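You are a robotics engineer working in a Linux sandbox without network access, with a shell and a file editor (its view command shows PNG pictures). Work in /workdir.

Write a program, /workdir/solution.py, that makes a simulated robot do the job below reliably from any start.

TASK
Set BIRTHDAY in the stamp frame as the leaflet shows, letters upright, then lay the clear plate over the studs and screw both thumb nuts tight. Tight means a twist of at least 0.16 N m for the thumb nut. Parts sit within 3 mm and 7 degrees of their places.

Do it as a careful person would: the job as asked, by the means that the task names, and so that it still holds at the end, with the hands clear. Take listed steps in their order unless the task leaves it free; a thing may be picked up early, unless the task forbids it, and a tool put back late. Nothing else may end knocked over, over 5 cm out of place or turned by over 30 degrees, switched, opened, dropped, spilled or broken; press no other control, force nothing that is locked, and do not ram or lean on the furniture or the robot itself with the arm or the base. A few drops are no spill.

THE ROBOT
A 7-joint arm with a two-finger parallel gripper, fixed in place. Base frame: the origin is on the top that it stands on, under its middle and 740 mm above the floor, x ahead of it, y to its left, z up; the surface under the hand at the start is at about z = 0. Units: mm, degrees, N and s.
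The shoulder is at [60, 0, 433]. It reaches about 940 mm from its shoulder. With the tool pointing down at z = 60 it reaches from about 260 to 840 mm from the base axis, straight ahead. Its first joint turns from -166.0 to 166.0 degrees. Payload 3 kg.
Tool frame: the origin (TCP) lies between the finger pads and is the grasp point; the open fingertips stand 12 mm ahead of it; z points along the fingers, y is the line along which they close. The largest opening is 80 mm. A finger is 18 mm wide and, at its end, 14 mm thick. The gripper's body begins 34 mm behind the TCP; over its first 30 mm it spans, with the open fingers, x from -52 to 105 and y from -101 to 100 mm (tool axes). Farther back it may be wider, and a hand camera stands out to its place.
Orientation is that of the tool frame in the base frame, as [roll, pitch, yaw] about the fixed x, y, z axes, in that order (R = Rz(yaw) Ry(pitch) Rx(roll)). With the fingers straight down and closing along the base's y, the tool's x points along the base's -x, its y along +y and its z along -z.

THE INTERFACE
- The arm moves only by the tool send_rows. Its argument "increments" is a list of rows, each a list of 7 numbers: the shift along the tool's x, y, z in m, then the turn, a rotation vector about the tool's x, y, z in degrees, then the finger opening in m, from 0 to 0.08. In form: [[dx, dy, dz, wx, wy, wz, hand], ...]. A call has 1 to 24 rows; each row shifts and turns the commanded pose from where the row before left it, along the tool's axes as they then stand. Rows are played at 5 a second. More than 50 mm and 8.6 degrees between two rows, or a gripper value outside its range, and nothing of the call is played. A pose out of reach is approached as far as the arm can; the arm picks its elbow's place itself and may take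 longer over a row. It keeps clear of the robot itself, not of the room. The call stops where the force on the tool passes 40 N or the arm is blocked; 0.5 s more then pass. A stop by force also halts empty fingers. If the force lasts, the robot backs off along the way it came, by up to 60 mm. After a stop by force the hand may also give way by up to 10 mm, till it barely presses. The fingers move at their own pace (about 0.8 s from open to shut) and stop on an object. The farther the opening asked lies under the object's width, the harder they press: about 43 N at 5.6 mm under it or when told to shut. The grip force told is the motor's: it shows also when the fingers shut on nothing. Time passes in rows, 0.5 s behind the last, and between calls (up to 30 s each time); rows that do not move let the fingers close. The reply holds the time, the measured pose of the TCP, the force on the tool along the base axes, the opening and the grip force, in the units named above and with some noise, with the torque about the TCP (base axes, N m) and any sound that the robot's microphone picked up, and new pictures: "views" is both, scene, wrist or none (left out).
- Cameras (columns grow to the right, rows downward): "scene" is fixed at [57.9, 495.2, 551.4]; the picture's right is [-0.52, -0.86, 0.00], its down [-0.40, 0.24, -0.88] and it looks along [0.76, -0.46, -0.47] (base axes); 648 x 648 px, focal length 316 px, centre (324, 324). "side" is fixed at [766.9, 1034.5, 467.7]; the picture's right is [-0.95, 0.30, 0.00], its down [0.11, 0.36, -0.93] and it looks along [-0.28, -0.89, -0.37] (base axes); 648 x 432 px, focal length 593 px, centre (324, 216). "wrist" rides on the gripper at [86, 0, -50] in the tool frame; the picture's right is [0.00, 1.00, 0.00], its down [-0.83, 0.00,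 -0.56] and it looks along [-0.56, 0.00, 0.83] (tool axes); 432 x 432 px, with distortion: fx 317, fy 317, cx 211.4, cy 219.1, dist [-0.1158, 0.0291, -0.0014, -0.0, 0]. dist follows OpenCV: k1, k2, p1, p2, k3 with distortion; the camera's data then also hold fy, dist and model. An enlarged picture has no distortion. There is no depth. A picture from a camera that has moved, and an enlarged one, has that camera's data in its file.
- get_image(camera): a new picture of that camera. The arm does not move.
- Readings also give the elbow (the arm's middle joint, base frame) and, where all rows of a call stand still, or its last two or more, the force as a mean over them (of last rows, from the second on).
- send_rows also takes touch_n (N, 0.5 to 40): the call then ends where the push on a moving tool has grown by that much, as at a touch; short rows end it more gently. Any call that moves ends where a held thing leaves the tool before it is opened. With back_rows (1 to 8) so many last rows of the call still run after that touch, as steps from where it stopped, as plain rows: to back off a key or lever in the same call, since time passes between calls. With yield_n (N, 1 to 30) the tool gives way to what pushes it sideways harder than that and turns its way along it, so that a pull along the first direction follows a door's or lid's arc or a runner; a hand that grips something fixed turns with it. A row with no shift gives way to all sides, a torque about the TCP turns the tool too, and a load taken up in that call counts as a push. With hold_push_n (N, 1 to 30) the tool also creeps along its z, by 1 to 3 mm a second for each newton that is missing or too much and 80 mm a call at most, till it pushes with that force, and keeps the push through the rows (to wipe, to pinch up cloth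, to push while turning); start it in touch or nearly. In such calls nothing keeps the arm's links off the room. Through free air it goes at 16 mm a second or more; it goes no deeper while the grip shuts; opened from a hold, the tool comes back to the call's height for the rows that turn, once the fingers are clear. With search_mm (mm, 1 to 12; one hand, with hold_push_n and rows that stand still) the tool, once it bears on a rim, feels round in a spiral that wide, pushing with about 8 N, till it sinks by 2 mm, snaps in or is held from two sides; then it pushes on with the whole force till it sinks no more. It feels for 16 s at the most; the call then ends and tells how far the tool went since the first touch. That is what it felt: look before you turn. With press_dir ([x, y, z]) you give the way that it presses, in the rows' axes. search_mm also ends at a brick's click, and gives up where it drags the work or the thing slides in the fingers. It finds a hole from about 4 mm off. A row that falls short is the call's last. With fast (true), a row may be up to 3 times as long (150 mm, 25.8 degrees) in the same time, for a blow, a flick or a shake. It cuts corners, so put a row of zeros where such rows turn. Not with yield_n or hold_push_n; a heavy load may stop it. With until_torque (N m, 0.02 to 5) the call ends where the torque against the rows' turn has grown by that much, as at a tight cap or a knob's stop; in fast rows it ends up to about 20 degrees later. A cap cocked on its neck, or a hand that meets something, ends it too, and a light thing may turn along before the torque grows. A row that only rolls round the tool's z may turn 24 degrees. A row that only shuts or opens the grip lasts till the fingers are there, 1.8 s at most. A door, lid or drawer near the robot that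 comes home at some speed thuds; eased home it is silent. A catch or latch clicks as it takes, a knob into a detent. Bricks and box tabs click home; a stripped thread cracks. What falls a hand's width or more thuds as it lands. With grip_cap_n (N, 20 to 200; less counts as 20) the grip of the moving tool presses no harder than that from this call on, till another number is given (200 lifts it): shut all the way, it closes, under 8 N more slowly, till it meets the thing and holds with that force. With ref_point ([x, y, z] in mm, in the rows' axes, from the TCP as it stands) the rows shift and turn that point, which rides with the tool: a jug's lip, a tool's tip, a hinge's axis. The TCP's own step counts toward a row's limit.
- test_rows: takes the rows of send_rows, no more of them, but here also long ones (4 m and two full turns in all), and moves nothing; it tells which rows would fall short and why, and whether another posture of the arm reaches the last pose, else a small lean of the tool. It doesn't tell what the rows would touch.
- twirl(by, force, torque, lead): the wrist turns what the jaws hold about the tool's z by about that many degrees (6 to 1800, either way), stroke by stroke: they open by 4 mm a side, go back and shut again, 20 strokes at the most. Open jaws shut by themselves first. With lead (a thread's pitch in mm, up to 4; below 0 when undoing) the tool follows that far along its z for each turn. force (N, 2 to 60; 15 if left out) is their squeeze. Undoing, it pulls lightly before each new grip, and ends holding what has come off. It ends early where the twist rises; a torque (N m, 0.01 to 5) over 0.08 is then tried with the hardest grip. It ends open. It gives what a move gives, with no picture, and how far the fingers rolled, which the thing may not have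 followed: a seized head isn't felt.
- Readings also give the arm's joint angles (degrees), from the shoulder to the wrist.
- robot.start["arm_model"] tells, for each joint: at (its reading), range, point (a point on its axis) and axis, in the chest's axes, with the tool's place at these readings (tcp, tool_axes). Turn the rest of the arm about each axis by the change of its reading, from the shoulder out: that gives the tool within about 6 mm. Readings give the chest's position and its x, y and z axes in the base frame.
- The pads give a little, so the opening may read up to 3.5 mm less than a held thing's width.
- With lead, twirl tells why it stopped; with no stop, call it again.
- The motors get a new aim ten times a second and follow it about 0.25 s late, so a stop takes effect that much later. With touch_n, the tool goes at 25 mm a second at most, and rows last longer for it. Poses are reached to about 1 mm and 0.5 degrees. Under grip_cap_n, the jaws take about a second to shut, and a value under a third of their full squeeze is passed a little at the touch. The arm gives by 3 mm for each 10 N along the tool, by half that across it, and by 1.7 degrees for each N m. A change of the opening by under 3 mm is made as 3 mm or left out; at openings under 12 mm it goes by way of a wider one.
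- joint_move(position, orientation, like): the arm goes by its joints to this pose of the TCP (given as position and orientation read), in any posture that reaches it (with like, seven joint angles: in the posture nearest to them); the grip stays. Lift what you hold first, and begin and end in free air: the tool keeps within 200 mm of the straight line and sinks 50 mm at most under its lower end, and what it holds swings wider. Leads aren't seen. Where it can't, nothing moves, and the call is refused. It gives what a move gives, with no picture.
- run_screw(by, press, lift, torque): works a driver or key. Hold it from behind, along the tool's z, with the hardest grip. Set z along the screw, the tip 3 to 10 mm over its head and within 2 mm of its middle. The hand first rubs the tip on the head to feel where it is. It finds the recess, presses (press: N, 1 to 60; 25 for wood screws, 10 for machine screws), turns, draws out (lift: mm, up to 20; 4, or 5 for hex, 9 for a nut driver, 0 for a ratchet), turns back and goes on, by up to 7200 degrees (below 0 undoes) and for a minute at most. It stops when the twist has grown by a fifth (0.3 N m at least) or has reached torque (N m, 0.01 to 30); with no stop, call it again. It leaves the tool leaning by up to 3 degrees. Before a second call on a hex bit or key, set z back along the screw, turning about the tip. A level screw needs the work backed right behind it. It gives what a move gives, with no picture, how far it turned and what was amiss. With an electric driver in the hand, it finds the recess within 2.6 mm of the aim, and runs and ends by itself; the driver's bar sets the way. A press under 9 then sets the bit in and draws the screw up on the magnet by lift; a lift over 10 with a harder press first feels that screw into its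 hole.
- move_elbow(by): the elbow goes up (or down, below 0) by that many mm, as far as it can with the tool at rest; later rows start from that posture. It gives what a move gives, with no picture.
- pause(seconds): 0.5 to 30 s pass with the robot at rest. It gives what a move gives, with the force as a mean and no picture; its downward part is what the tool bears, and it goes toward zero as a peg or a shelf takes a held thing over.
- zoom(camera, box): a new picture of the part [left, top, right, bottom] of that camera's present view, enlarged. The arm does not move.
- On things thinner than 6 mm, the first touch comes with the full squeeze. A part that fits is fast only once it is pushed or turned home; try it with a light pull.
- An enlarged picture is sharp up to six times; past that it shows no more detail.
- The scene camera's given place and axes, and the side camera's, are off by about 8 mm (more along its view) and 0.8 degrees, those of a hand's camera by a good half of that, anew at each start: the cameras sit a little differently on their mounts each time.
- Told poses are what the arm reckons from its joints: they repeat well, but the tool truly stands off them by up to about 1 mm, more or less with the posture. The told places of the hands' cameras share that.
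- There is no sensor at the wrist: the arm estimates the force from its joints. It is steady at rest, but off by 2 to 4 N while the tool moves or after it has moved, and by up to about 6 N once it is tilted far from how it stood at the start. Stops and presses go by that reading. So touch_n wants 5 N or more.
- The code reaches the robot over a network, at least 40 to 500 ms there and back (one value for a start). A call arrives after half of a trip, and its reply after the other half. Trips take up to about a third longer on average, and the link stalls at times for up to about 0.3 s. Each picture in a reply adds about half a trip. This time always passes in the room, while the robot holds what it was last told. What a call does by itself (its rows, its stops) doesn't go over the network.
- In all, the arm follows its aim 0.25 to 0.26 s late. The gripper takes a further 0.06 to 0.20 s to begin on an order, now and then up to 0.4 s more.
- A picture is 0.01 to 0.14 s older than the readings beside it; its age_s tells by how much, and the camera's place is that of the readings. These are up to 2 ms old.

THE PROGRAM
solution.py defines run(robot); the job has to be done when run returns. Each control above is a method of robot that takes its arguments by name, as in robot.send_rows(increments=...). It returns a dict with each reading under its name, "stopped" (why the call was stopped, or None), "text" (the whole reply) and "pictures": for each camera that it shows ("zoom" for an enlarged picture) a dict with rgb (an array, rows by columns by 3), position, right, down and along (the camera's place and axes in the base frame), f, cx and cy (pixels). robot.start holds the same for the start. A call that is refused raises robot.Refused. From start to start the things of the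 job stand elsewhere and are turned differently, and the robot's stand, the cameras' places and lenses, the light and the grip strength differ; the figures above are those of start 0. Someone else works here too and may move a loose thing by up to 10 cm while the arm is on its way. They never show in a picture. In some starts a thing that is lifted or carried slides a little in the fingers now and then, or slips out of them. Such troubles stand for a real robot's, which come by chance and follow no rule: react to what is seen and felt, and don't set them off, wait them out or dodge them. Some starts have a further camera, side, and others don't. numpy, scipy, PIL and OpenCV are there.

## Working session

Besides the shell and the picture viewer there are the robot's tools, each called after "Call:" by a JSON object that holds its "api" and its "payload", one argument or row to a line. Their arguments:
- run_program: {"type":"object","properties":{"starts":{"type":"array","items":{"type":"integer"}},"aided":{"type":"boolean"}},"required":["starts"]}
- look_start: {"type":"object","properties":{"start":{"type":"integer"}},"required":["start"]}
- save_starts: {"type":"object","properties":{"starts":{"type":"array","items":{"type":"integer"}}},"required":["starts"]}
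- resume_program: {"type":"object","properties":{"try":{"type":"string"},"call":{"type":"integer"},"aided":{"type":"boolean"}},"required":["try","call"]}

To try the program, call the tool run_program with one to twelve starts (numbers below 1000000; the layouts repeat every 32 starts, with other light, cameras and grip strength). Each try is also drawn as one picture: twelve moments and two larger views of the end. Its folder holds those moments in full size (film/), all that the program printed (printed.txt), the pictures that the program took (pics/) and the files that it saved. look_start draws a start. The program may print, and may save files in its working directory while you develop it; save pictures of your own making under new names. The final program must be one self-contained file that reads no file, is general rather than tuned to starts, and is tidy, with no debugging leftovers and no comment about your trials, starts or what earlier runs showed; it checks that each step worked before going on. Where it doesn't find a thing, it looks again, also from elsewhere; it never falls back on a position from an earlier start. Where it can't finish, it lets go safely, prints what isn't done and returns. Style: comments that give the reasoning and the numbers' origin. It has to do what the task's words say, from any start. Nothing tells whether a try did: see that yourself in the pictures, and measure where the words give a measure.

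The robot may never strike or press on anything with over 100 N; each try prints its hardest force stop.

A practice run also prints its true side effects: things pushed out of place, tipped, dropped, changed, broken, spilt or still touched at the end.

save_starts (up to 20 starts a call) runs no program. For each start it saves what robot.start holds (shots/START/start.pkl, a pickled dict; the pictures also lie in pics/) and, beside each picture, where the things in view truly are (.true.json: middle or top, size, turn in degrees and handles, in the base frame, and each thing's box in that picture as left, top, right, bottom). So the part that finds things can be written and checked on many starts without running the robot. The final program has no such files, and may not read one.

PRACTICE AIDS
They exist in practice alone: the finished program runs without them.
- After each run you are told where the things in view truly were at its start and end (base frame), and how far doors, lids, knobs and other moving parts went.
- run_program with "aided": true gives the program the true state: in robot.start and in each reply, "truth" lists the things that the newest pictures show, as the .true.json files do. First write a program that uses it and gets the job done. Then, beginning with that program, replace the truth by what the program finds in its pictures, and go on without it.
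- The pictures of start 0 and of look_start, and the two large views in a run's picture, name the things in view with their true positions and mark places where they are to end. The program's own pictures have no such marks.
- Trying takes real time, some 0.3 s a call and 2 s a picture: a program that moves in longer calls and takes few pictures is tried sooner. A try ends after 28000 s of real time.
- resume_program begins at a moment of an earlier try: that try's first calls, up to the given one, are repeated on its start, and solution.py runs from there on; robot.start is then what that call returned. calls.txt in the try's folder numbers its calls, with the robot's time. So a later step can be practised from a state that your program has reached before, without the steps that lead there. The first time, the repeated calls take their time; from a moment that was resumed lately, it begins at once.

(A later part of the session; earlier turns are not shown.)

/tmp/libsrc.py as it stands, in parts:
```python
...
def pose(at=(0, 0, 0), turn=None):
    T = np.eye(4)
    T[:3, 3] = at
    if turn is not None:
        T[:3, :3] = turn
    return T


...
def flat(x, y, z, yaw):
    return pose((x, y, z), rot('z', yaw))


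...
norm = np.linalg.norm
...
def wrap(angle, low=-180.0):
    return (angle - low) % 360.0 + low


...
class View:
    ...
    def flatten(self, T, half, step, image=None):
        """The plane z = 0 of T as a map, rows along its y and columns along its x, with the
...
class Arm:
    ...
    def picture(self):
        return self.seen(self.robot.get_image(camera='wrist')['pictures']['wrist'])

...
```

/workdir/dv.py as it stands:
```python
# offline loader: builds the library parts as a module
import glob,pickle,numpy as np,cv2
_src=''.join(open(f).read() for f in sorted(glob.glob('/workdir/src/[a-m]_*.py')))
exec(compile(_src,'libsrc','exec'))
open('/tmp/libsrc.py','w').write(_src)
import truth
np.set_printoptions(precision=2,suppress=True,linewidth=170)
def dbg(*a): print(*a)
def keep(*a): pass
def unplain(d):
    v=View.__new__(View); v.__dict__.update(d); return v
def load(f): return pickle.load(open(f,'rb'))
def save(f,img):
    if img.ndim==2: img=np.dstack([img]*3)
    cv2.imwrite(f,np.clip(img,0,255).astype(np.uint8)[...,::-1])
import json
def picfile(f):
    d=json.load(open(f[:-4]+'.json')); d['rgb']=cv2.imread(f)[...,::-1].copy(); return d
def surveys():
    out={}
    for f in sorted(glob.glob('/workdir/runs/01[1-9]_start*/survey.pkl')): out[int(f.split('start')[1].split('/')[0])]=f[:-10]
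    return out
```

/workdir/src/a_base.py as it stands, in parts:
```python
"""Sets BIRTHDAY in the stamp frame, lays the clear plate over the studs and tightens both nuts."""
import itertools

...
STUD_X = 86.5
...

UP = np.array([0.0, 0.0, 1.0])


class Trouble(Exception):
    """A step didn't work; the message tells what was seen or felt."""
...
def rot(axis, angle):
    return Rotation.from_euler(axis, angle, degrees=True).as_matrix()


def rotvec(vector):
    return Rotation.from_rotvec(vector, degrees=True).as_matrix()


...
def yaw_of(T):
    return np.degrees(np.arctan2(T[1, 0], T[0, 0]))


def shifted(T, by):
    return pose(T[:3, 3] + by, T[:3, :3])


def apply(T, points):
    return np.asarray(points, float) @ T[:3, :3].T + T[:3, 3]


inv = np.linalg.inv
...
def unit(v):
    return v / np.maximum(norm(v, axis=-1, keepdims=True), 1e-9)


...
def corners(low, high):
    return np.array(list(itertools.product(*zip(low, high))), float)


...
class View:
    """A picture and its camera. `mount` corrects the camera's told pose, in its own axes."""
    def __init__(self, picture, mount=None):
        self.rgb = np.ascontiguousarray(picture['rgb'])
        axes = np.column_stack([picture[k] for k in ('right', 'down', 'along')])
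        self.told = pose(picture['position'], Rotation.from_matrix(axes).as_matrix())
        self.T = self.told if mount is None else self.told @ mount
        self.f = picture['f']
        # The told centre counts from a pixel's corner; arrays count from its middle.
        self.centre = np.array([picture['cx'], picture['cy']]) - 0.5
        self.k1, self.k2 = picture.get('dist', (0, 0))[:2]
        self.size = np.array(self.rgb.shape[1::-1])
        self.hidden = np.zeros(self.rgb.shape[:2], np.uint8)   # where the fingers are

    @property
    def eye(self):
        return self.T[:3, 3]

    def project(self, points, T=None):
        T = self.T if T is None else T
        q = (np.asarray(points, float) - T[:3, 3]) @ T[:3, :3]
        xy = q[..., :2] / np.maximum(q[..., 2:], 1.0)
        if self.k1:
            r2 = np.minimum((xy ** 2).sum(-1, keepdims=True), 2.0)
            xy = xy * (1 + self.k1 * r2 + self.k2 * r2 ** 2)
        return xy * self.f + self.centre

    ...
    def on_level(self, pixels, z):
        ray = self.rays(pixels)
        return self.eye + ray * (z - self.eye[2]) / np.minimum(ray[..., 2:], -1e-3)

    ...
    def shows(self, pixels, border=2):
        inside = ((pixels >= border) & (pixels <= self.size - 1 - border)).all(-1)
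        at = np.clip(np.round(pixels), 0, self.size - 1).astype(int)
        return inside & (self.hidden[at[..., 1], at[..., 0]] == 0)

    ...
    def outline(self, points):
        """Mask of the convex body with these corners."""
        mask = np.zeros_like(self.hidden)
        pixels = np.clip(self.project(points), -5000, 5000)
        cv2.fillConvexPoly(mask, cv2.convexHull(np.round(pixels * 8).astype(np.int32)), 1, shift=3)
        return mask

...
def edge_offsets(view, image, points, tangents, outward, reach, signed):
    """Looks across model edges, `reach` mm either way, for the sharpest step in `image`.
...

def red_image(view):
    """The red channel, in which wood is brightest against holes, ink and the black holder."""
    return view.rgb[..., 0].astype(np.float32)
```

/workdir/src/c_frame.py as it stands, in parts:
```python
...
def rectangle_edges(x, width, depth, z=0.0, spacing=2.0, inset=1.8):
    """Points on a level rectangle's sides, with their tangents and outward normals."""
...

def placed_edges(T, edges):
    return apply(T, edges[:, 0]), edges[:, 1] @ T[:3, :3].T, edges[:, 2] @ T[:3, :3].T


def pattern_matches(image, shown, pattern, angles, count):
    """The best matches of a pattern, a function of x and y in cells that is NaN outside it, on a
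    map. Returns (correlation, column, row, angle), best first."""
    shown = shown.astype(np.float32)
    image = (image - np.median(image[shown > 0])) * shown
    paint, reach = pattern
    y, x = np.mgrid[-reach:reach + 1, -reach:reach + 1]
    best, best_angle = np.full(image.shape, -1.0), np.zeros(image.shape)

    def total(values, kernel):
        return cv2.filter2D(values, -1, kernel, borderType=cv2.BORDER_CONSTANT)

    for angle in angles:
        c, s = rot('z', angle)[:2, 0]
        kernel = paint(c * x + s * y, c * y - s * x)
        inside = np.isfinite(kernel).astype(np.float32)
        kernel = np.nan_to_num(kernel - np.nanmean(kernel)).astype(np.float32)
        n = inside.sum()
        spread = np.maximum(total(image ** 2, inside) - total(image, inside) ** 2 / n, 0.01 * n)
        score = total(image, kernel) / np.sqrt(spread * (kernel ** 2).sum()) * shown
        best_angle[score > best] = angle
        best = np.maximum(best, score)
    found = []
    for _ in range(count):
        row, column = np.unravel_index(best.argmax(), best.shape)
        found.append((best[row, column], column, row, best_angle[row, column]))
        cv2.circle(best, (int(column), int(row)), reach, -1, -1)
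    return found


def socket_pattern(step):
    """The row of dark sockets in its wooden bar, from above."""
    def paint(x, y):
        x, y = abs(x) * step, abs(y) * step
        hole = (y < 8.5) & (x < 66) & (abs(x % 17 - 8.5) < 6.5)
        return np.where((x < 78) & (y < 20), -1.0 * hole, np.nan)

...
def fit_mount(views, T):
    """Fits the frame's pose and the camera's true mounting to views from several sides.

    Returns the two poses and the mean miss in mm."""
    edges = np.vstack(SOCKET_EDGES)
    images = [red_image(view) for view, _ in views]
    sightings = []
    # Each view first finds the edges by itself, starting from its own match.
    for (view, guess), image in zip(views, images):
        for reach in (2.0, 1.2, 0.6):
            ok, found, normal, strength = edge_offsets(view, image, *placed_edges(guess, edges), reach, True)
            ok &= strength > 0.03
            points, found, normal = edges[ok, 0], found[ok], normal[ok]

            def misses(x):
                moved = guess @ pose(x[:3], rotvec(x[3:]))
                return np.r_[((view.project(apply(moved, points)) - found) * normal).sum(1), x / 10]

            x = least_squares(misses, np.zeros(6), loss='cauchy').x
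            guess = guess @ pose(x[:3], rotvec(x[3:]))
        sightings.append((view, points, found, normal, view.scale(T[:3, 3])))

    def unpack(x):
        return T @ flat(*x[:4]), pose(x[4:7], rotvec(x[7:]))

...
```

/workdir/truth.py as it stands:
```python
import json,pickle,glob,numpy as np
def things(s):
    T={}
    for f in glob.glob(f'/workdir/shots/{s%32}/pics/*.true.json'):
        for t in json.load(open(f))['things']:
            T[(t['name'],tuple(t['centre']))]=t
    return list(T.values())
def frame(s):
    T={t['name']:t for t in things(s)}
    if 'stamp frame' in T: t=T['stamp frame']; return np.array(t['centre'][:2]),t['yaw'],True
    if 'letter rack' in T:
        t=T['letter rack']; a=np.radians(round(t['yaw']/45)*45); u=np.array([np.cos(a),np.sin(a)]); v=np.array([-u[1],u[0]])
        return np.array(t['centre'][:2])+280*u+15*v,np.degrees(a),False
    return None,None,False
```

View /workdir/pics/a.jpg

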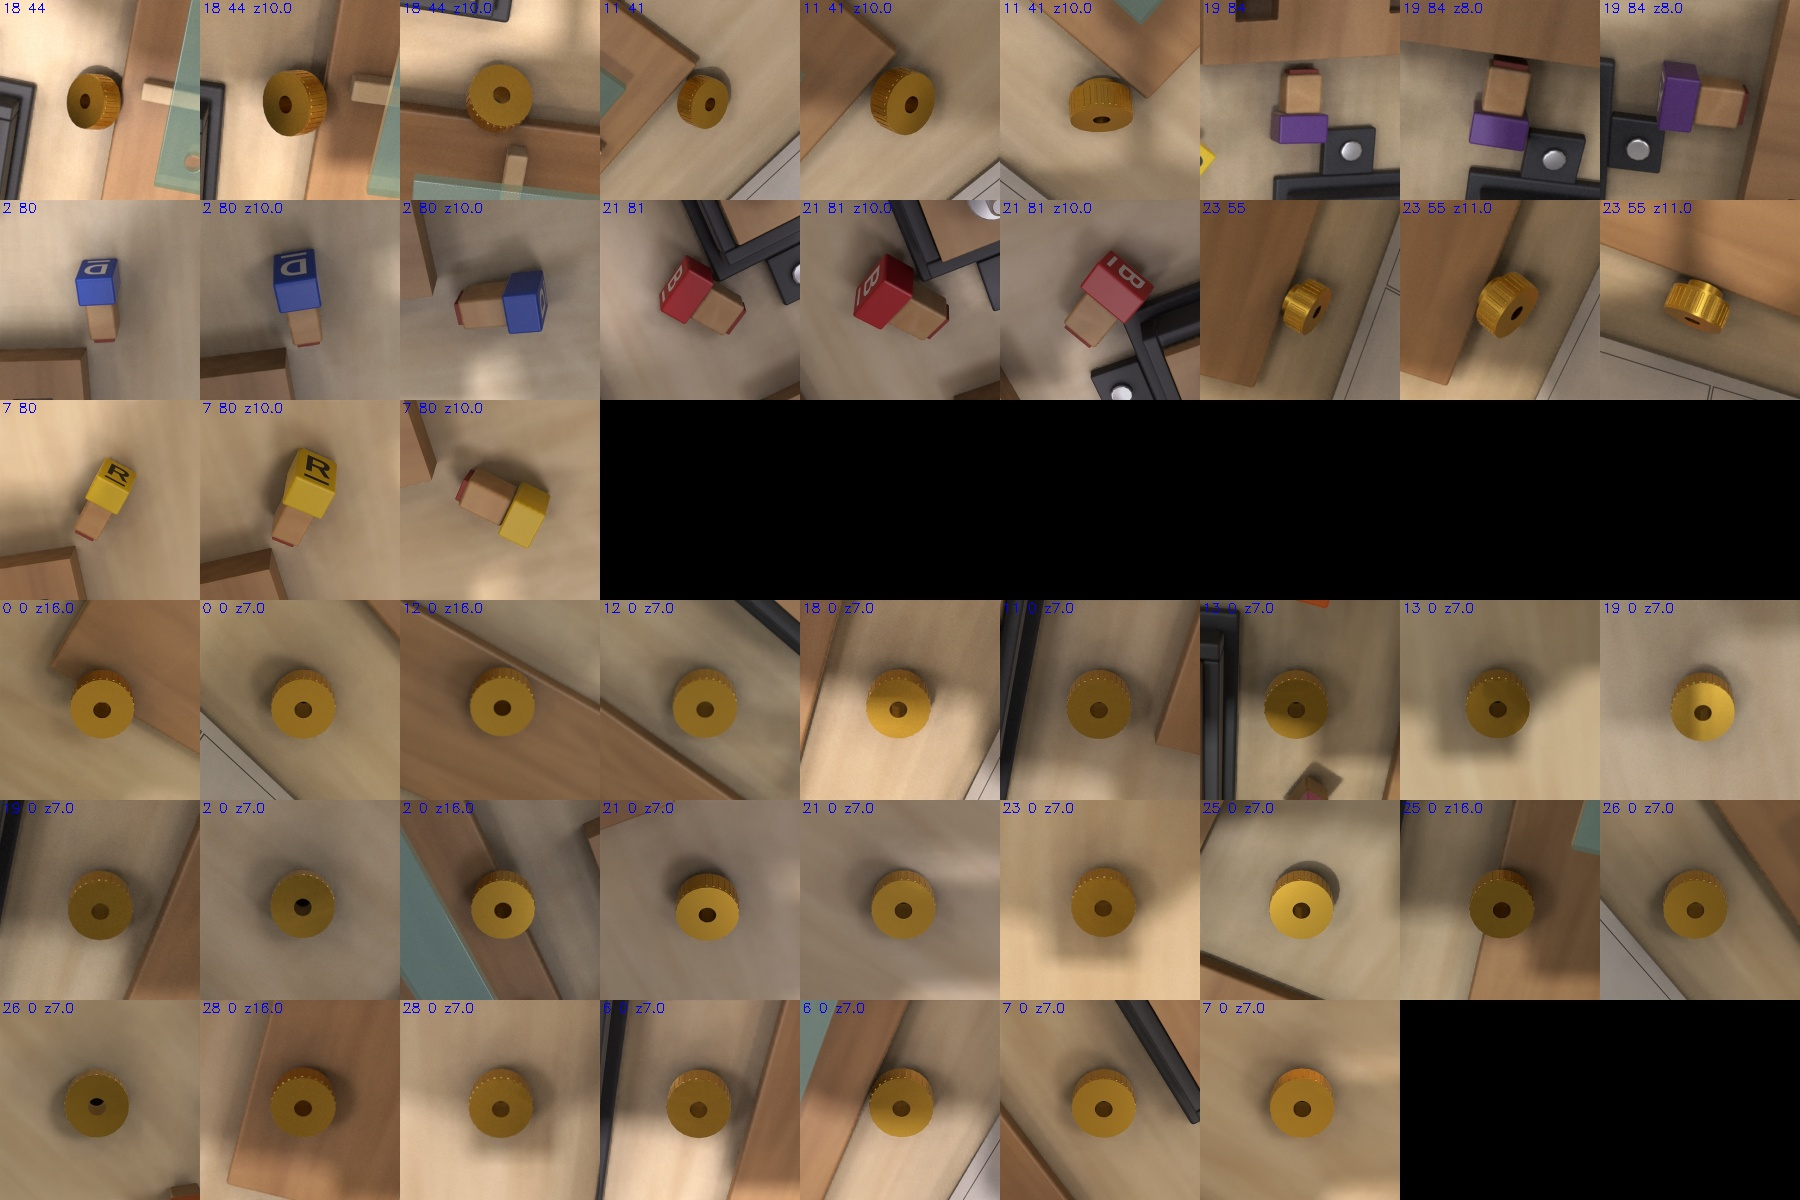

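View /workdir/pics/b.jpg

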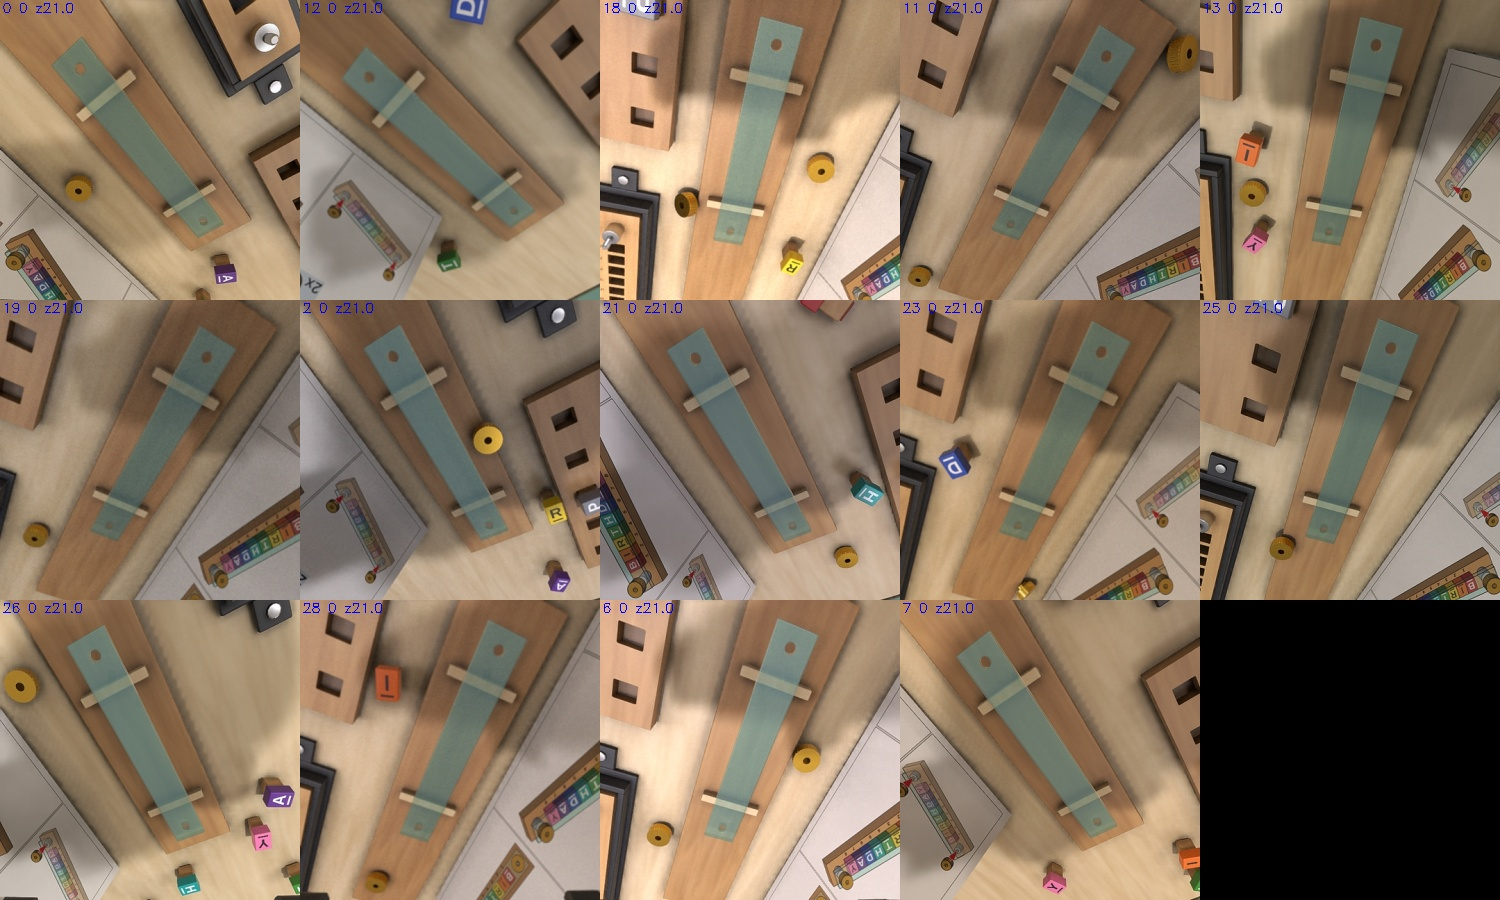

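```bash
cd /workdir && cat > /tmp/t.py <<'E'
import sys,time; sys.path.insert(0,'/workdir')
from dv import *
def hs(c):
    c=np.array(c,float); h=cv2.cvtColor((c/c.max()).astype(np.float32)[None,None],cv2.COLOR_RGB2HSV)[0,0]; return h[:2]
faces={}; col={}; tabs=[]
for s,d in surveys().items():
    S,frame,mount=load(d+'survey.pkl')
    px=[]
    for w,_,_ in S:
        im,sh=unplain(w).flatten(frame@pose((-80,-140,-28.5)),(200,70),4); p=im[sh]; px.append(p[p.max(1)<250])
    px=np.vstack(px).astype(float); tab=np.median(px/px[:,1:2],0); tabs.append(tab)
    gain=np.array([1.15,1,0.79])/tab
    for w,tr,Z in S:
        v=unplain(w)
        for t in tr:
            c=np.array(t['centre']); o={'letter rack':(0,0,9),'clamp board':(130,0,0),'clear clamp plate':(0,0,3)}.get(t['name'])
            if o is not None:
                im,sh=v.flatten(flat(*c,t['yaw'])@pose(o),(20,8),2)
                if sh.all(): col.setdefault(t['name'],[]).append(hs(np.median(im.reshape(-1,3),0)*gain))
            if 'nut' in t['name'] and not t['tilt']:
                im,sh=v.flatten(flat(*c,0)@pose((0,0,7)),(8,8),2)
                if sh.all(): col.setdefault('nut',[]).append(hs(np.median(im.reshape(-1,3),0)*gain))
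        im,sh=v.flatten(frame@pose((-80,-140,-28.5)),(200,70),8); p=im[sh].astype(np.float32)*gain
        if len(p)>50:
            h=cv2.cvtColor((p/255).astype(np.float32)[None],cv2.COLOR_RGB2HSV)[0]
            col.setdefault('table',[]).extend(np.percentile(h[:,:2],[10,90],axis=0))
        for t,z in Z:
            v=unplain(z); c=np.array(t['centre'])
            if 'nut' in t['name'] or t['tilt']: continue
            im,_=v.flatten(flat(c[0],c[1],c[2]+16.3,t['yaw']),(13,15),0.1)
            faces.setdefault(t['name'],[]).append(im[::-1].copy())
            col.setdefault(t['name'],[]).append(hs(np.median(im[70:230,75:185].reshape(-1,3),0)*gain))
print(np.percentile(tabs,[0,50,100],axis=0))
for k,v in col.items():
    v=np.array(v); m=np.median(v[:,0]); h=wrap(v[:,0]-m)+m
    print(k.ljust(20),len(v),'hue',np.percentile(h,[0,10,50,90,100]).round(0),'sat',np.percentile(v[:,1],[0,10,50,90,100]))
pickle.dump(faces,open('/tmp/faces.pkl','wb'))
E
python3 /tmp/t.py; fc-list | grep -i -E "liberation|arial" | head -3; find / -iname "LiberationSans-Bold*" 2>/dev/null | head
```

```text
[[1.12 1.   0.78]
 [1.14 1.   0.82]
 [1.18 1.   0.88]]
clear clamp plate    51 hue [ 93.  96. 107. 122. 131.] sat [0.12 0.12 0.14 0.16 0.17]
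nut                  85 hue [ 38.  38.  40.  44. 191.] sat [0.03 0.63 0.74 0.77 0.81]
clamp board          51 hue [28. 29. 30. 31. 32.] sat [0.47 0.48 0.5  0.52 0.58]
table                168 hue [27. 31. 35. 37. 61.] sat [0.18 0.27 0.3  0.38 0.5 ]
letter rack          58 hue [27. 28. 29. 30. 31.] sat [0.38 0.42 0.46 0.5  0.51]
yellow letter peg    13 hue [44. 45. 46. 50. 57.] sat [0.61 0.63 0.7  0.76 0.81]
orange letter peg    14 hue [16. 17. 18. 19. 20.] sat [0.61 0.63 0.7  0.79 0.81]
teal letter peg      14 hue [171. 172. 174. 176. 176.] sat [0.31 0.38 0.5  0.58 0.73]
red letter peg       13 hue [-0. -0.  1.  4.  4.] sat [0.32 0.34 0.45 0.57 0.6 ]
green letter peg     14 hue [108. 111. 112. 114. 116.] sat [0.38 0.4  0.45 0.55 0.58]
purple letter peg    13 hue [274. 275. 277. 278. 279.] sat [0.35 0.38 0.41 0.46 0.47]
grey letter peg      14 hue [259. 298. 348. 370. 375.] sat [0.02 0.02 0.03 0.04 0.05]
pink letter peg      14 hue [332. 336. 338. 341. 343.] sat [0.31 0.37 0.46 0.49 0.5 ]
blue letter peg      13 hue [227. 227. 229. 230. 231.] sat [0.38 0.47 0.53 0.64 0.69]
brown letter peg     14 hue [16. 17. 17. 18. 18.] sat [0.29 0.36 0.41 0.48 0.48]bash: fc-list: command not found
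```

```bash
cd /workdir && cat > /tmp/t.py <<'E'
import sys,time; sys.path.insert(0,'/workdir')
from dv import *
faces=load('/tmp/faces.pkl'); out=[]; M={}
for k,L in faces.items():
    G=[im[...,1].astype(np.float32) for im in L]
    mask=np.zeros(G[0].shape,np.uint8); mask[55:250,65:195]=1
    ref=G[0]; 
    for it in range(2):
        A=[];sh=[]
        for im,g in zip(L,G):
            r=cv2.matchTemplate(g,ref[60:245,70:190],cv2.TM_CCOEFF_NORMED); _,_,_,(x,y)=cv2.minMaxLoc(r)
            W=np.array([[1,0,x-70],[0,1,y-60]],np.float32)
            W2=np.array([[1,0,x],[0,1,y]],np.float32)
            _,W2=cv2.findTransformECC(ref[60:245,70:190].copy(),g,W2,cv2.MOTION_EUCLIDEAN,(3,50,1e-5))
            W=W2.copy(); W[:,2]-=W2[:,:2]@[70,60]
            A.append(cv2.warpAffine(im.astype(np.float32),W,(261,301),flags=cv2.WARP_INVERSE_MAP|1,borderMode=1)); sh.append(np.degrees(np.arcsin(W[1,0])))
        mean=np.mean(A,0); ref=mean[...,1].copy()
    # square it up by the mean angle, centre by the face's edges
    R=cv2.getRotationMatrix2D((130,150),-np.mean(sh),1); mean=cv2.warpAffine(mean,R,(261,301),borderMode=1)
    gx=np.linalg.norm(np.gradient(mean[70:230].mean(0),axis=0),axis=1); gy=np.linalg.norm(np.gradient(mean[:,80:180].mean(1),axis=0),axis=1)
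    cx=max(range(105,156),key=lambda c:gx[c-80]+gx[c+80]); cy=max(range(125,176),key=lambda c:(gy[c-110] if c>=110 else 0)+gy[min(300,c+110)] if abs(c-150)<30 else 0)
    mean=cv2.warpAffine(mean,np.array([[1,0,130-cx],[0,1,150-cy]],np.float32),(261,301),borderMode=1); M[k]=mean
    g=mean[...,1]; base=np.median(g[50:60,70:190]); d=abs(g-base); ink=(d>0.5*np.percentile(d[55:245,65:195],97))[50:250,60:200]
    ys=np.where(ink.any(1))[0]; br=np.where(np.diff(ys)>3)[0][-1]
    Y=lambda r:(100-r)/10; X=lambda c:(c-70)/10
    xs=np.where(ink[:ys[br]+1].any(0))[0]; xu=np.where(ink[ys[br+1]:].any(0))[0]
    print(k[:6],'letter y',Y(ys[0]-.5),Y(ys[br]+.5),'x',X(xs[0]-.5),X(xs[-1]+.5),'under y',Y(ys[br+1]-.5),Y(ys[-1]+.5),'x',X(xu[0]-.5),X(xu[-1]+.5))
    out.append(mean)
pickle.dump(M,open('/tmp/meanfaces.pkl','wb'))
save('pics/a.jpg',np.vstack([np.hstack(out[:5]),np.hstack(out[5:])]))
E
python3 /tmp/t.py
```

```text
yellow letter y 7.05 -3.55 x -4.55 5.05 under y -6.55 -8.15 x -4.95 4.75
orange letter y 7.05 -3.55 x -1.25 1.05 under y -6.55 -8.15 x -4.95 4.85
teal l letter y 6.85 -3.85 x -4.55 4.55 under y -6.75 -8.45 x -4.95 4.85
red le letter y 7.15 -3.55 x -4.75 4.65 under y -6.45 -8.05 x -5.05 4.65
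green  letter y 7.05 -3.55 x -4.45 4.65 under y -6.55 -8.15 x -4.75 4.95Traceback (most recent call last):
  File "/tmp/t.py", line 24, in <module>
    ys=np.where(ink.any(1))[0]; br=np.where(np.diff(ys)>3)[0][-1]
                                   ~~~~~~~~~~~~~~~~~~~~~~~~~~^^^^
IndexError: index -1 is out of bounds for axis 0 with size 0
```

View /workdir/pics/a.jpg

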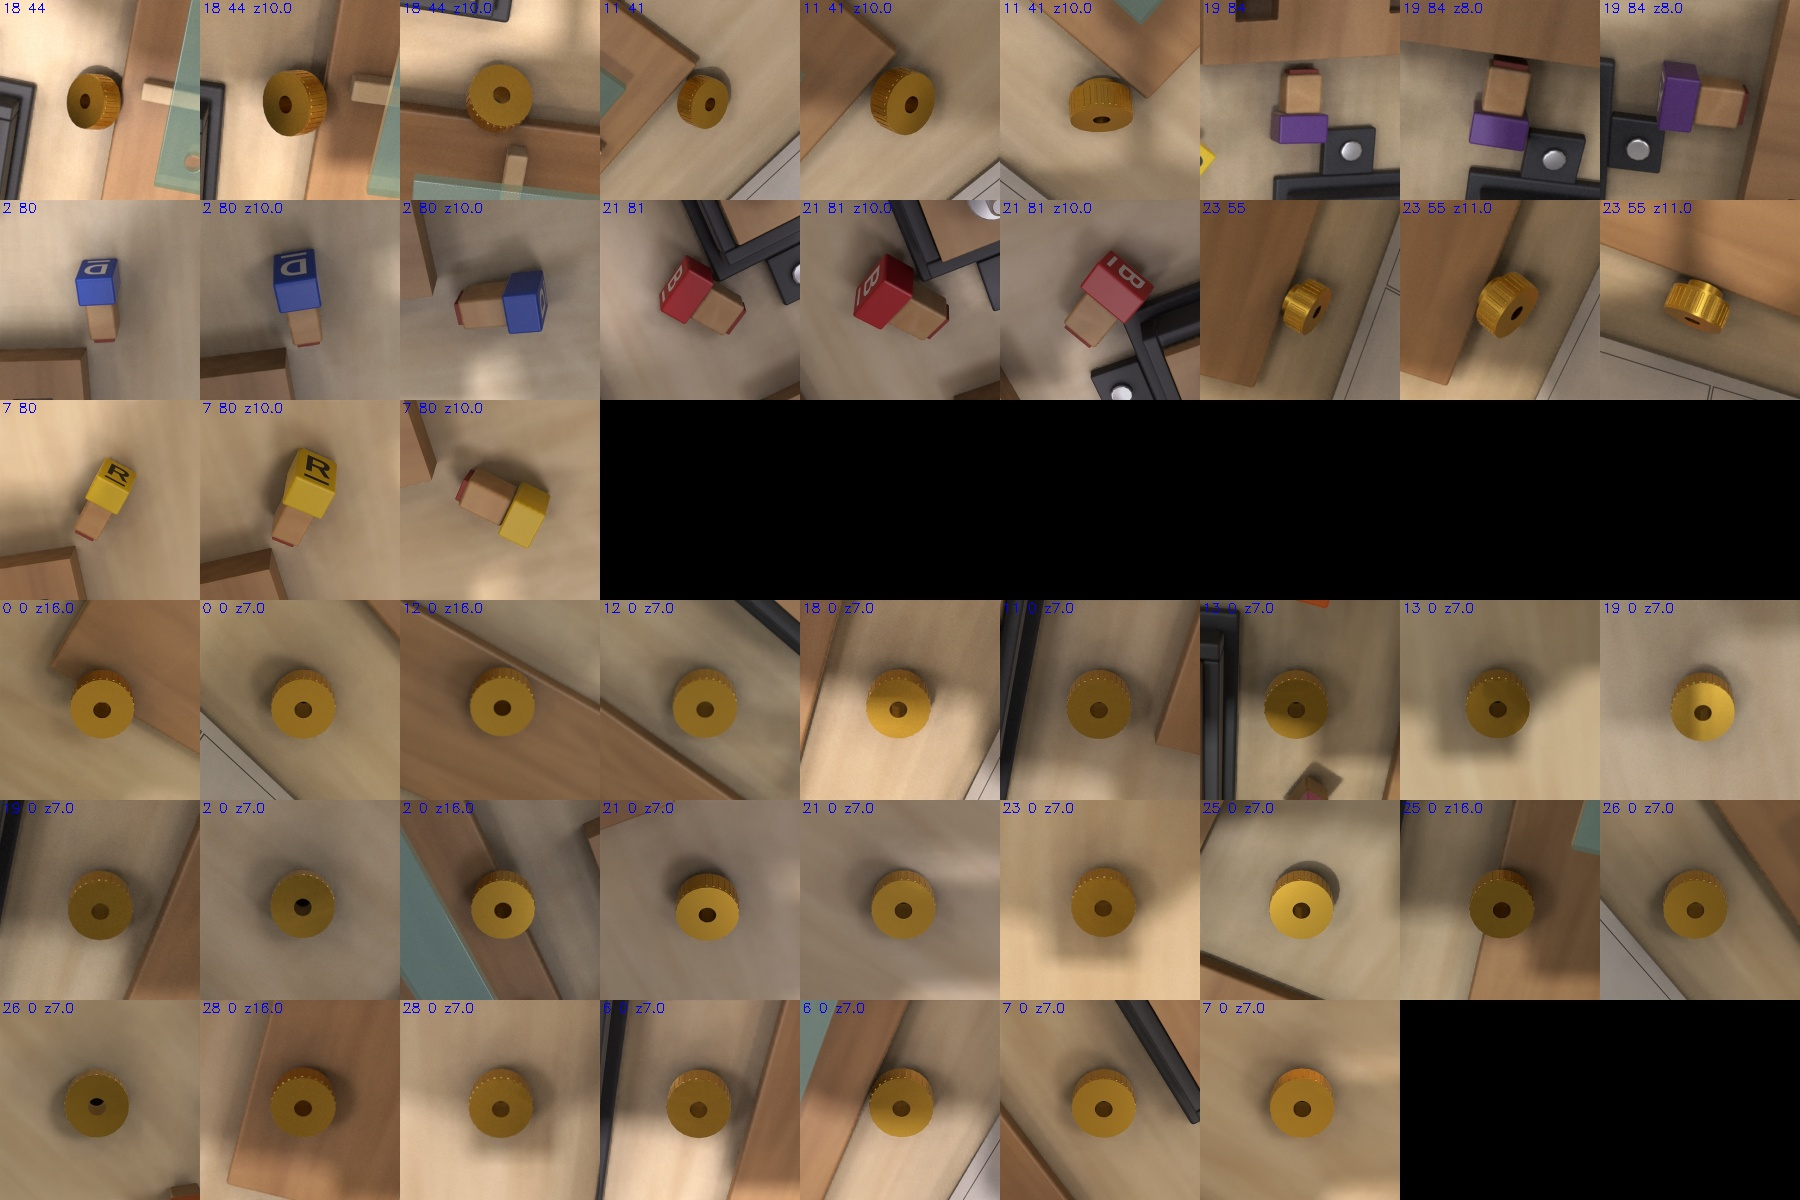

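```bash
cd /workdir && python3 - <<'E'
p='src/a_base.py'; s=open(p).read()
s=s.replace('''def red_image(view):''','''def placed_edges(T, edges):
    return apply(T, edges[:, 0]), edges[:, 1] @ T[:3, :3].T, edges[:, 2] @ T[:3, :3].T


def moved(T, x):
    """The pose after a shift x[:3] and a turn x[3:], both along its own axes."""
    return T @ pose(x[:3], rotvec(x[3:]))


def fit_edges(view, image, T, edges, free, reaches, signed=False, faint=0.015):
    """Moves a model until its edges lie on steps in the picture.

    `edges` holds rows of point, tangent and outward normal; `free` lists which of the six motions
    of moved() may change. Returns the pose and the share of the shown edges that were met."""
    met = 0.0
    for reach in reaches:
        points, tangents, outward = placed_edges(T, edges)
        ok, found, normal, strength = edge_offsets(view, image, points, tangents, outward, reach, signed)
        ok &= strength > faint
        if ok.sum() < 12:
            return T, 0.0
        scale = view.scale(points[ok].mean(0))

        def misses(values):
            x = np.zeros(6)
            x[free] = values
            miss = ((view.project(apply(moved(T, x), edges[ok, 0])) - found[ok]) * normal[ok]).sum(1)
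            # The faint pull towards the guess settles motions that the edges leave open.
            return np.r_[miss / scale, 0.01 * values]

        fit = least_squares(misses, np.zeros(len(free)), loss='cauchy', f_scale=0.3 * reach, max_nfev=12)
        x = np.zeros(6)
        x[free] = fit.x
        T = moved(T, x)
        near = abs(fit.fun[:ok.sum()]) < max(0.35, 1 / scale)
        met = near.sum() / view.shows(view.project(points), 4).sum()
    return T, met


def red_image(view):''')
s=s.replace('''        self.hidden = np.zeros(self.rgb.shape[:2], np.uint8)   # where the fingers are
''','''        self.hidden = np.zeros(self.rgb.shape[:2], np.uint8)   # where the fingers are
        self.gain = np.ones(3)                                 # takes out the colour cast
''')
s=s.replace('''    def project(self''','''    def colours(self):
        """The picture without its colour cast and grain."""
        return cv2.GaussianBlur((self.rgb * self.gain).astype(np.float32), (0, 0), 0.8) + 1

    def project(self''')
open(p,'w').write(s)
p='src/c_frame.py'; s=open(p).read()
a=s.index('def placed_edges'); b=s.index('def pattern_matches')
s=s[:a]+s[b:]
s=s.replace("0.01 * n)","0.002 * n)")
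s=s.replace('''                moved = guess @ pose(x[:3], rotvec(x[3:]))
                return np.r_[((view.project(apply(moved, points)) - found) * normal).sum(1), x / 10]

            x = least_squares(misses, np.zeros(6), loss='cauchy').x
            guess = guess @ pose(x[:3], rotvec(x[3:]))
''','XX')
a=s.index("        for reach in (2.0, 1.2, 0.6):"); b=s.index("    def unpack")
s=s[:a]+'''        guess, _ = fit_edges(view, image, guess, edges, ALL, (2.0, 1.2, 0.6), True, 0.03)
        ok, found, normal, strength = edge_offsets(view, image, *placed_edges(guess, edges), 0.5, True)
        ok &= strength > 0.03
        sightings.append((view, edges[ok, 0], found[ok], normal[ok], view.scale(T[:3, 3])))

'''+s[b:]
open(p,'w').write(s)
p='src/a_base.py'; s=open(p).read()
s=s.replace("UP = np.array([0.0, 0.0, 1.0])\n","""UP = np.array([0.0, 0.0, 1.0])
# Sets of motions that a fit may change: shifts along x, y, z are 0 to 2, turns about them 3 to 5.
ALL, LEVEL, UPRIGHT = [0, 1, 2, 3, 4, 5], [0, 1, 5], [0, 1, 2, 5]
""")
open(p,'w').write(s)
E
cat > src/d_parts.py <<'E'


# ---------------------------------------------------------------- seeing the loose parts
# The origin of a peg, a nut and the plate is the middle of its top face. A peg's y is its letter's up.
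HEAD = corners((-8, -11, -12), (8, 11, 0))
STEM = corners((-6, -8, -31.5), (6, 8, -12))
RUBBER = corners((-5, -7, -33), (5, 7, -31.5))
PEG = np.vstack([HEAD, STEM, RUBBER])
RING = np.array([rot('z', a)[:, 0] for a in range(0, 360, 10)])
NUT = np.vstack([RING * r - UP * depth for r, depth in ((12, 0), (12, 10), (7, 14))])
PLATE = corners((-100, -15, -6), (100, 15, 0))
PLATE_HOLE, NUT_BORE = 4.0, 3.2

# Hue from, hue to and least saturation, with the table balanced to TABLE_COLOUR. The wood of the
# table, rack and board has hues of 27 to 37 degrees at saturations under 0.58.
TABLE_COLOUR = np.array([1.15, 1.0, 0.79])
PAINT = {'B': (351, 369, 0.27), 'I': (10, 23, 0.53), 'R': (37, 65, 0.56), 'T': (95, 135, 0.27),
         'H': (160, 195, 0.27), 'D': (212, 245, 0.27), 'A': (258, 300, 0.24), 'Y': (318, 349, 0.24),
         'nut': (31, 60, 0.63)}
DARK_INK = 'IRY'
# Middle lines of the letters' strokes as x, y pairs, traced from the pegs.
POST = (-3.42, -5, -3.42, 8)
STROKES = {
    'B': (POST, (-3.4, 6.2, 1.2, 6.2, 2.6, 5.7, 3.15, 4.4, 2.6, 2.8, 1, 1.95, -3.4, 1.95),
          (1, 1.95, 3, 1.2, 3.75, -0.45, 3.1, -2.1, 1.3, -2.7, -3.4, -2.7)),
    'I': ((0, -5, 0, 8),),
    'R': (POST, (-3.4, 6.2, 1.2, 6.2, 2.8, 5.5, 3.4, 3.8, 2.8, 2.1, 1.2, 1.35, -3.4, 1.35), (1.1, 1.2, 4.5, -4.4)),
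    'T': ((0, -5, 0, 6), (-3.6, 6.2, 3.6, 6.2)),
    'H': (POST, (3.42, -5, 3.42, 8), (-3.4, 1.9, 3.4, 1.9)),
    'D': (POST, (-3.4, 6.2, 0, 6.2, 2.3, 5.3, 3.5, 3.5, 3.8, 1.75, 3.5, 0, 2.3, -1.8, 0, -2.7, -3.4, -2.7)),
    'A': ((-4.5, -4.7, 0, 7.6, 4.5, -4.7), (-2.5, 0, 2.5, 0)),
    'Y': ((0, -5, 0, 1.4), (-4.3, 8, 0, 1.4, 4.3, 8))}


def ink_depth(letter, x, y):
    """How many mm a point of a peg's top lies inside the ink; below 0 outside it."""
    # Upright strokes are 2.2 mm thick and level ones 1.75.
    p = np.stack([x, y * 1.26], -1)[..., None, :]
    lines = [np.reshape(stroke, (-1, 2)) * (1, 1.26) for stroke in STROKES[letter]]
    a, b = np.vstack([s[:-1] for s in lines]), np.vstack([s[1:] for s in lines])
    t = np.clip(((p - a) * (b - a)).sum(-1) / ((b - a) ** 2).sum(-1), 0, 1)
    depth = np.minimum(1.1 - norm(p - a - t[..., None] * (b - a), axis=-1).min(-1), 5.3 - abs(y - 1.75))
    return np.maximum(depth, np.minimum(4.85 - abs(x), 0.8 - abs(y + 7.35)))    # the underline


@functools.cache
def ink_edges(letter):
    y, x = np.mgrid[-10:10:0.05, -7:7:0.05]
    outlines, _ = cv2.findContours((ink_depth(letter, x, y) > 0).astype(np.uint8), cv2.RETR_LIST, cv2.CHAIN_APPROX_NONE)
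    p = np.vstack([outline[::10, 0] for outline in outlines]) * 0.05 - (7, 10)
    inward = np.stack([ink_depth(letter, *(p + d).T) - ink_depth(letter, *(p - d).T) for d in 0.15 * np.eye(2)], 1)
    straight = norm(inward, axis=1) > 0.27
    outward = np.pad(-unit(inward), ((0, 0), (0, 1)))
    points = np.pad(p, ((0, 0), (0, 1))) + outward * ink_depth(letter, *p.T)[:, None]
    return np.stack([points, np.cross(UP, outward), outward], 1)[straight]


def paint_image(view, letter):
    """Brighter on a peg's paint than on its ink."""
    colours = view.colours()
    return colours.max(2) if letter in DARK_INK else 300 - colours.min(2)


def paint_mask(view, kind):
    hue, saturation, value = cv2.split(cv2.cvtColor(view.colours(), cv2.COLOR_RGB2HSV))
    low, high, least = PAINT[kind]
    return ((wrap(hue, low) < high) & (saturation > least) & (value > 30) & (view.hidden == 0)).astype(np.uint8)


def paint_spots(view, kind, height=20.0):
    """Where patches of that paint lie which are about the size of a peg's head or a nut."""
    size = max(1, int(3 * view.scale(view.on_level(view.centre, height))))
    mask = cv2.morphologyEx(paint_mask(view, kind), cv2.MORPH_CLOSE, np.ones((size + 1, size + 1), np.uint8))
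    mask = cv2.morphologyEx(mask, cv2.MORPH_OPEN, np.ones((size | 1, size | 1), np.uint8))
    count, labels, stats, middles = cv2.connectedComponentsWithStats(mask)
    spots = []
    for k in range(1, count):
        point = view.on_level(middles[k], height)
        if 60 < stats[k, cv2.CC_STAT_AREA] / view.scale(point) ** 2 < 1600:
            spots.append((point, (labels == k).astype(np.uint8)))
    return spots


def read_letter(view, letter, near, slack):
    """The pose of an upright peg with that letter within `slack` mm of `near`, or None."""
    step = 0.5
    image = paint_image(view, letter)
    level = pose(near)
    face, shown = view.flatten(level, (slack + 13, slack + 13), step, image / 100)
    painted = view.flatten(level, (slack + 13, slack + 13), step, paint_mask(view, letter).astype(np.float32))[0]
    if not shown.any():
        return None
    y, x = np.mgrid[-10:10.1:0.25, -7:7.1:0.25]
    glyph = np.clip(-2 * ink_depth(letter, x, y), -1, 1)

    def paint(u, v):
        return map_coordinates(glyph, [(v * step + 10) * 4, (u * step + 7) * 4], order=1, cval=np.nan)

    for score, column, row, angle in pattern_matches(face, shown, (paint, int(12.5 / step)), range(0, 360, 8), 2):
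        # Glare can bleach the top, but then some side of the head still shows its paint.
        if score < 0.6 or painted[max(row - 30, 0):row + 30, max(column - 30, 0):column + 30].mean() < 0.03:
            continue
        T = level @ flat((column - len(face) // 2) * step, (row - len(face) // 2) * step, 0, angle)
        T, met = fit_edges(view, image, T, ink_edges(letter), UPRIGHT, (1.0, 0.7, 0.5), True, 0.004)
        if met > 0.8:
            return T
    return None


WAYS = np.array([rot('z', a)[:2, 0] for a in np.arange(0, 360, 7.5)])


def extents(pixels):
    """How far a shape reaches in each of 48 ways. That describes its convex outline."""
    return (pixels @ WAYS.T).max(-2)


def fit_outline(view, mask, body, T, free):
    """Fits a convex body's outline to the mask's. Returns its pose and the mean miss in mm."""
    seen = extents(cv2.convexHull(cv2.findNonZero(mask))[:, 0].astype(float)) + 0.4
    scale = view.scale(T[:3, 3])
    middle = pose(apply(T, body.mean(0)))

    def place(values):
        x = np.zeros(6)
        x[free] = values
        return moved(middle, x) @ inv(middle) @ T

    fit = least_squares(lambda v: np.r_[(extents(view.project(apply(place(v), body))) - seen) / scale, 0.003 * v],
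                        np.zeros(len(free)), loss='soft_l1', f_scale=0.4, max_nfev=15)
    return place(fit.x), abs(fit.fun[:len(WAYS)]).mean()


def resting(view, mask, body, whole, axes, floor):
    """The pose with these axes in which `whole` rests on the floor and `body` is behind the mask."""
    middle = axes @ body.mean(0)
    height = floor - (whole @ axes[2]).min() + middle[2]
    pixel = extents(cv2.convexHull(cv2.findNonZero(mask))[:, 0].astype(float)) @ WAYS / (len(WAYS) / 2)
    return pose(view.on_level(pixel, height) - middle, axes)


def lying_peg(view, mask, floor):
    """The pose of a peg that isn't upright, from its head's outline and the stem beside it.

    Returns it with a cost, which is under about 0.6 for a good fit."""
    seen = extents(cv2.convexHull(cv2.findNonZero(mask))[:, 0].astype(float))
    colours = view.colours()
    redness = np.clip(np.log(colours[..., 0] / colours[..., 1]), 0, 0.8)
    found = []
    # A peg lies on its head's edge and its stem's end, 84 or 81 degrees over, or on its head.
    for axes in (rot('y', 84), rot('x', 81), rot('x', 180)):
        poses = [resting(view, mask, HEAD, PEG, rot('z', yaw) @ axes, floor) for yaw in range(0, 360, 10)]
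        miss = np.array([np.std(extents(view.project(apply(T, HEAD))) - seen) for T in poses])
        for k in np.flatnonzero((miss <= np.roll(miss, 1)) & (miss <= np.roll(miss, -1))):
            T, cost = fit_outline(view, mask, HEAD * 0.97 - UP * 0.2, poses[k], LEVEL)
            whole = view.outline(apply(T, STEM)) | view.outline(apply(T, RUBBER))
            size = int(3 * view.scale(T[:3, 3])) * 2 + 1
            head = cv2.dilate(mask | view.outline(apply(T, HEAD)), np.ones((3, 3), np.uint8))
            stem = (whole > 0) & (head == 0)
            around = (cv2.dilate(whole, np.ones((size, size), np.uint8)) > whole) & (head == 0)
            if axes[2, 2] < -0.9:
                stem = view.outline(apply(T, RUBBER)) > 0
            # The stem's wood and its rubber are redder than the table or the board.
            contrast = redness[stem].mean() - redness[around].mean() if stem.sum() > 20 and around.any() else 0
            found.append((cost + 0.5 - 4 * np.clip(contrast, -0.12, 0.12), T))
    cost, T = min(found, key=lambda f: f[0])
    return T, cost


def circle_edges(r, z=0.0, sign=1):
    return np.stack([RING * r + UP * z, np.cross(UP, RING), sign * RING], 1)


def bore_contrast(view, T):
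    """How much darker than its rim the nut's bore is, on the face that the camera sees."""
    face = T if T[:3, 2] @ (view.eye - T[:3, 3]) > 0 else T @ pose(-14 * UP)
    image = np.log(view.flatten(face, (7, 7), 0.25, red_image(view))[0] + 12)
    r = np.hypot(*np.mgrid[-28:29, -28:29]) * 0.25
    inside, rim = image[r < NUT_BORE - 0.3], image[(r > NUT_BORE + 0.5) & (r < 6)]
    return (rim.mean() - inside.mean()) / (0.1 + rim.std())


def find_nut(view, mask, floors):
    """The nut's pose from its outline and its bore, with a cost that is under about 0.6 for a good fit."""
    found = []
    starts = [(np.eye(3), floor, [0, 1], 0.0) for floor in floors]
    starts += [(rot('x', 180), floor, [0, 1], 0.1) for floor in floors]
    # It may also lean on something, or lie on its boss and its rim.
    starts += [(rot('z', yaw) @ rot('y', tilt), floors[0], [0, 1, 2, 3, 4], 0.15)
               for yaw in range(0, 360, 60) for tilt in (35, 70)]
    for axes, floor, free, doubt in starts:
        T, miss = fit_outline(view, mask, NUT, resting(view, mask, NUT, NUT, axes, floor), free)
        low = apply(T, NUT)[:, 2].min()
        if len(free) > 2:
            # Size tells the distance to some mm only; the floor tells it better.
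            floor = min(floors, key=lambda z: abs(low - z))
            T = shifted(T, (T[:3, 3] - view.eye) * (floor - low) / (T[2, 3] - view.eye[2]))
            T, miss = fit_outline(view, mask, NUT, T, [0, 1, 3, 4])
        found.append((miss + doubt + 0.5 - 0.17 * np.clip(bore_contrast(view, T), 0, 3), T))
    cost, T = min(found, key=lambda f: f[0])
    return T, cost


def plate_image(view):
    """Brighter off the plate than on it, whether in light or shade: the plate takes out red."""
    colours = view.colours()
    return 100 * np.log(colours[..., 0] / colours[..., 1]) + 100


def plate_edges(view, T):
    """The plate is clear, so each of its sides ends at the upper or the lower edge, whichever
    the camera sees farther out."""
    edges = np.vstack([rectangle_edges(0, 200, 30, spacing=2.5)]
                      + [circle_edges(PLATE_HOLE, sign=-1)[::2] + [(x, 0, 0), (0, 0, 0), (0, 0, 0)] for x in (-STUD_X, STUD_X)])
    facing = ((apply(inv(T), view.eye) - edges[:, 0]) * edges[:, 2]).sum(1) > 0
    edges[facing, 0, 2] = -6
    return edges


def fit_plate(view, T, free, reaches):
    image = plate_image(view)
    for reach in reaches:
        T, met = fit_edges(view, image, T, plate_edges(view, T), free, (reach,), True, 0.003)
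    return T, met


def box_pattern(step, width, depth, rim):
    def paint(x, y):
        out = np.maximum(abs(x) * step - width / 2, abs(y) * step - depth / 2)
        return np.where(out < rim, 1.0 * (out < 0), np.nan)

    return paint, int(np.hypot(width / 2 + rim, depth / 2 + rim) / step) + 1


def find_plate(view, near, slack, angles=range(0, 180, 3)):
    """The pose of the plate, lying level within `slack` mm of the pose `near`, or None."""
    step = 2.0
    level = shifted(near, -3 * UP)
    image, shown = view.flatten(level, (slack + 115, slack + 115), step, -plate_image(view) / 100)
    if not shown.any():
        return None
    score, column, row, angle = pattern_matches(image, shown, box_pattern(step, 200, 30, 10), angles, 1)[0]
    if score < 0.55:
        return None
    T = near @ flat((column - len(image) // 2) * step, (row - len(image) // 2) * step, 0, angle)
    T, met = fit_plate(view, T, UPRIGHT, (4.0, 2.0, 1.0))
    return T if met > 0.5 else None
E
sed -i 's/^import itertools/import functools\nimport itertools/' src/a_base.py
cat >> dv.py <<'E'
def unplain(d,gain=None):
    v=View.__new__(View); v.gain=np.ones(3); v.__dict__.update(d)
    if gain is not None: v.gain=gain
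    return v
def gain_of(S,frame):
    px=[]
    for w,_,_ in S:
        im,sh=unplain(w).flatten(frame@pose((-80,-140,-28.5)),(200,70),4); p=im[sh]; px.append(p[p.max(1)<250])
    px=np.vstack(px).astype(float)+1; return TABLE_COLOUR/np.median(px/px[:,1:2],0)
LET=dict(zip('red orange yellow green teal blue purple pink'.split(),'BIRTHDAY'))
def draw(im,v,T,bodies,c=(0,255,0)):
    for b in bodies:
        cv2.polylines(im,[cv2.convexHull((v.project(apply(T,b))*8).astype(np.int32))],True,c,1,cv2.LINE_AA,3)
def grid(r,c): r=r+[r[0]*0]*(-len(r)%c); return np.vstack([np.hstack(r[i:i+c]) for i in range(0,len(r),c)])
E
cat > /tmp/t.py <<'E'
import sys,time; sys.path.insert(0,'/workdir')
from dv import *
res={}; t0=time.time(); n=0
for s,d in surveys().items():
    S,frame,mount=load(d+'survey.pkl'); g=gain_of(S,frame)
    for _,_,Z in S:
        for t,z in Z:
            L=LET.get(t['name'].split()[0]); 
            if not L: continue
            v=unplain(z,g); c=np.array(t['centre'])
            T=read_letter(v,L,np.array([c[0]+4,c[1]-3,33]),12); n+=1
            if T is None or t['tilt']: print(s,L,t['tilt'],T is not None); continue
            res.setdefault(L,[]).append([*(T[:2,3]-c[:2]),T[2,3]-33,wrap(yaw_of(T)-t['yaw'])])
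for L,r in res.items(): r=np.array(r); print(L,len(r),'dz',r[:,2].mean().round(1),r[:,2].std().round(1),'yaw',r[:,3].mean().round(2),r[:,3].std().round(2),abs(r[:,3]).max().round(1))
print((time.time()-t0)/n)
E
python3 /tmp/t.py
```

```text
19 A 84 False
2 D 80 False
21 B 81 False
7 R 80 False
R 13 dz 0.7 0.5 yaw -0.4 0.27 0.8
I 14 dz -0.6 0.9 yaw 0.11 0.32 0.6
H 14 dz 0.8 1.0 yaw -0.11 0.35 0.7
B 13 dz 0.9 0.6 yaw -0.06 0.34 0.7
T 14 dz 1.0 0.5 yaw -0.11 0.3 0.6
A 13 dz -0.4 0.8 yaw 0.08 0.38 0.7
Y 14 dz -2.7 0.8 yaw -0.08 0.34 0.8
D 13 dz 2.7 1.0 yaw -0.08 0.38 0.7
0.16241633466311864
```

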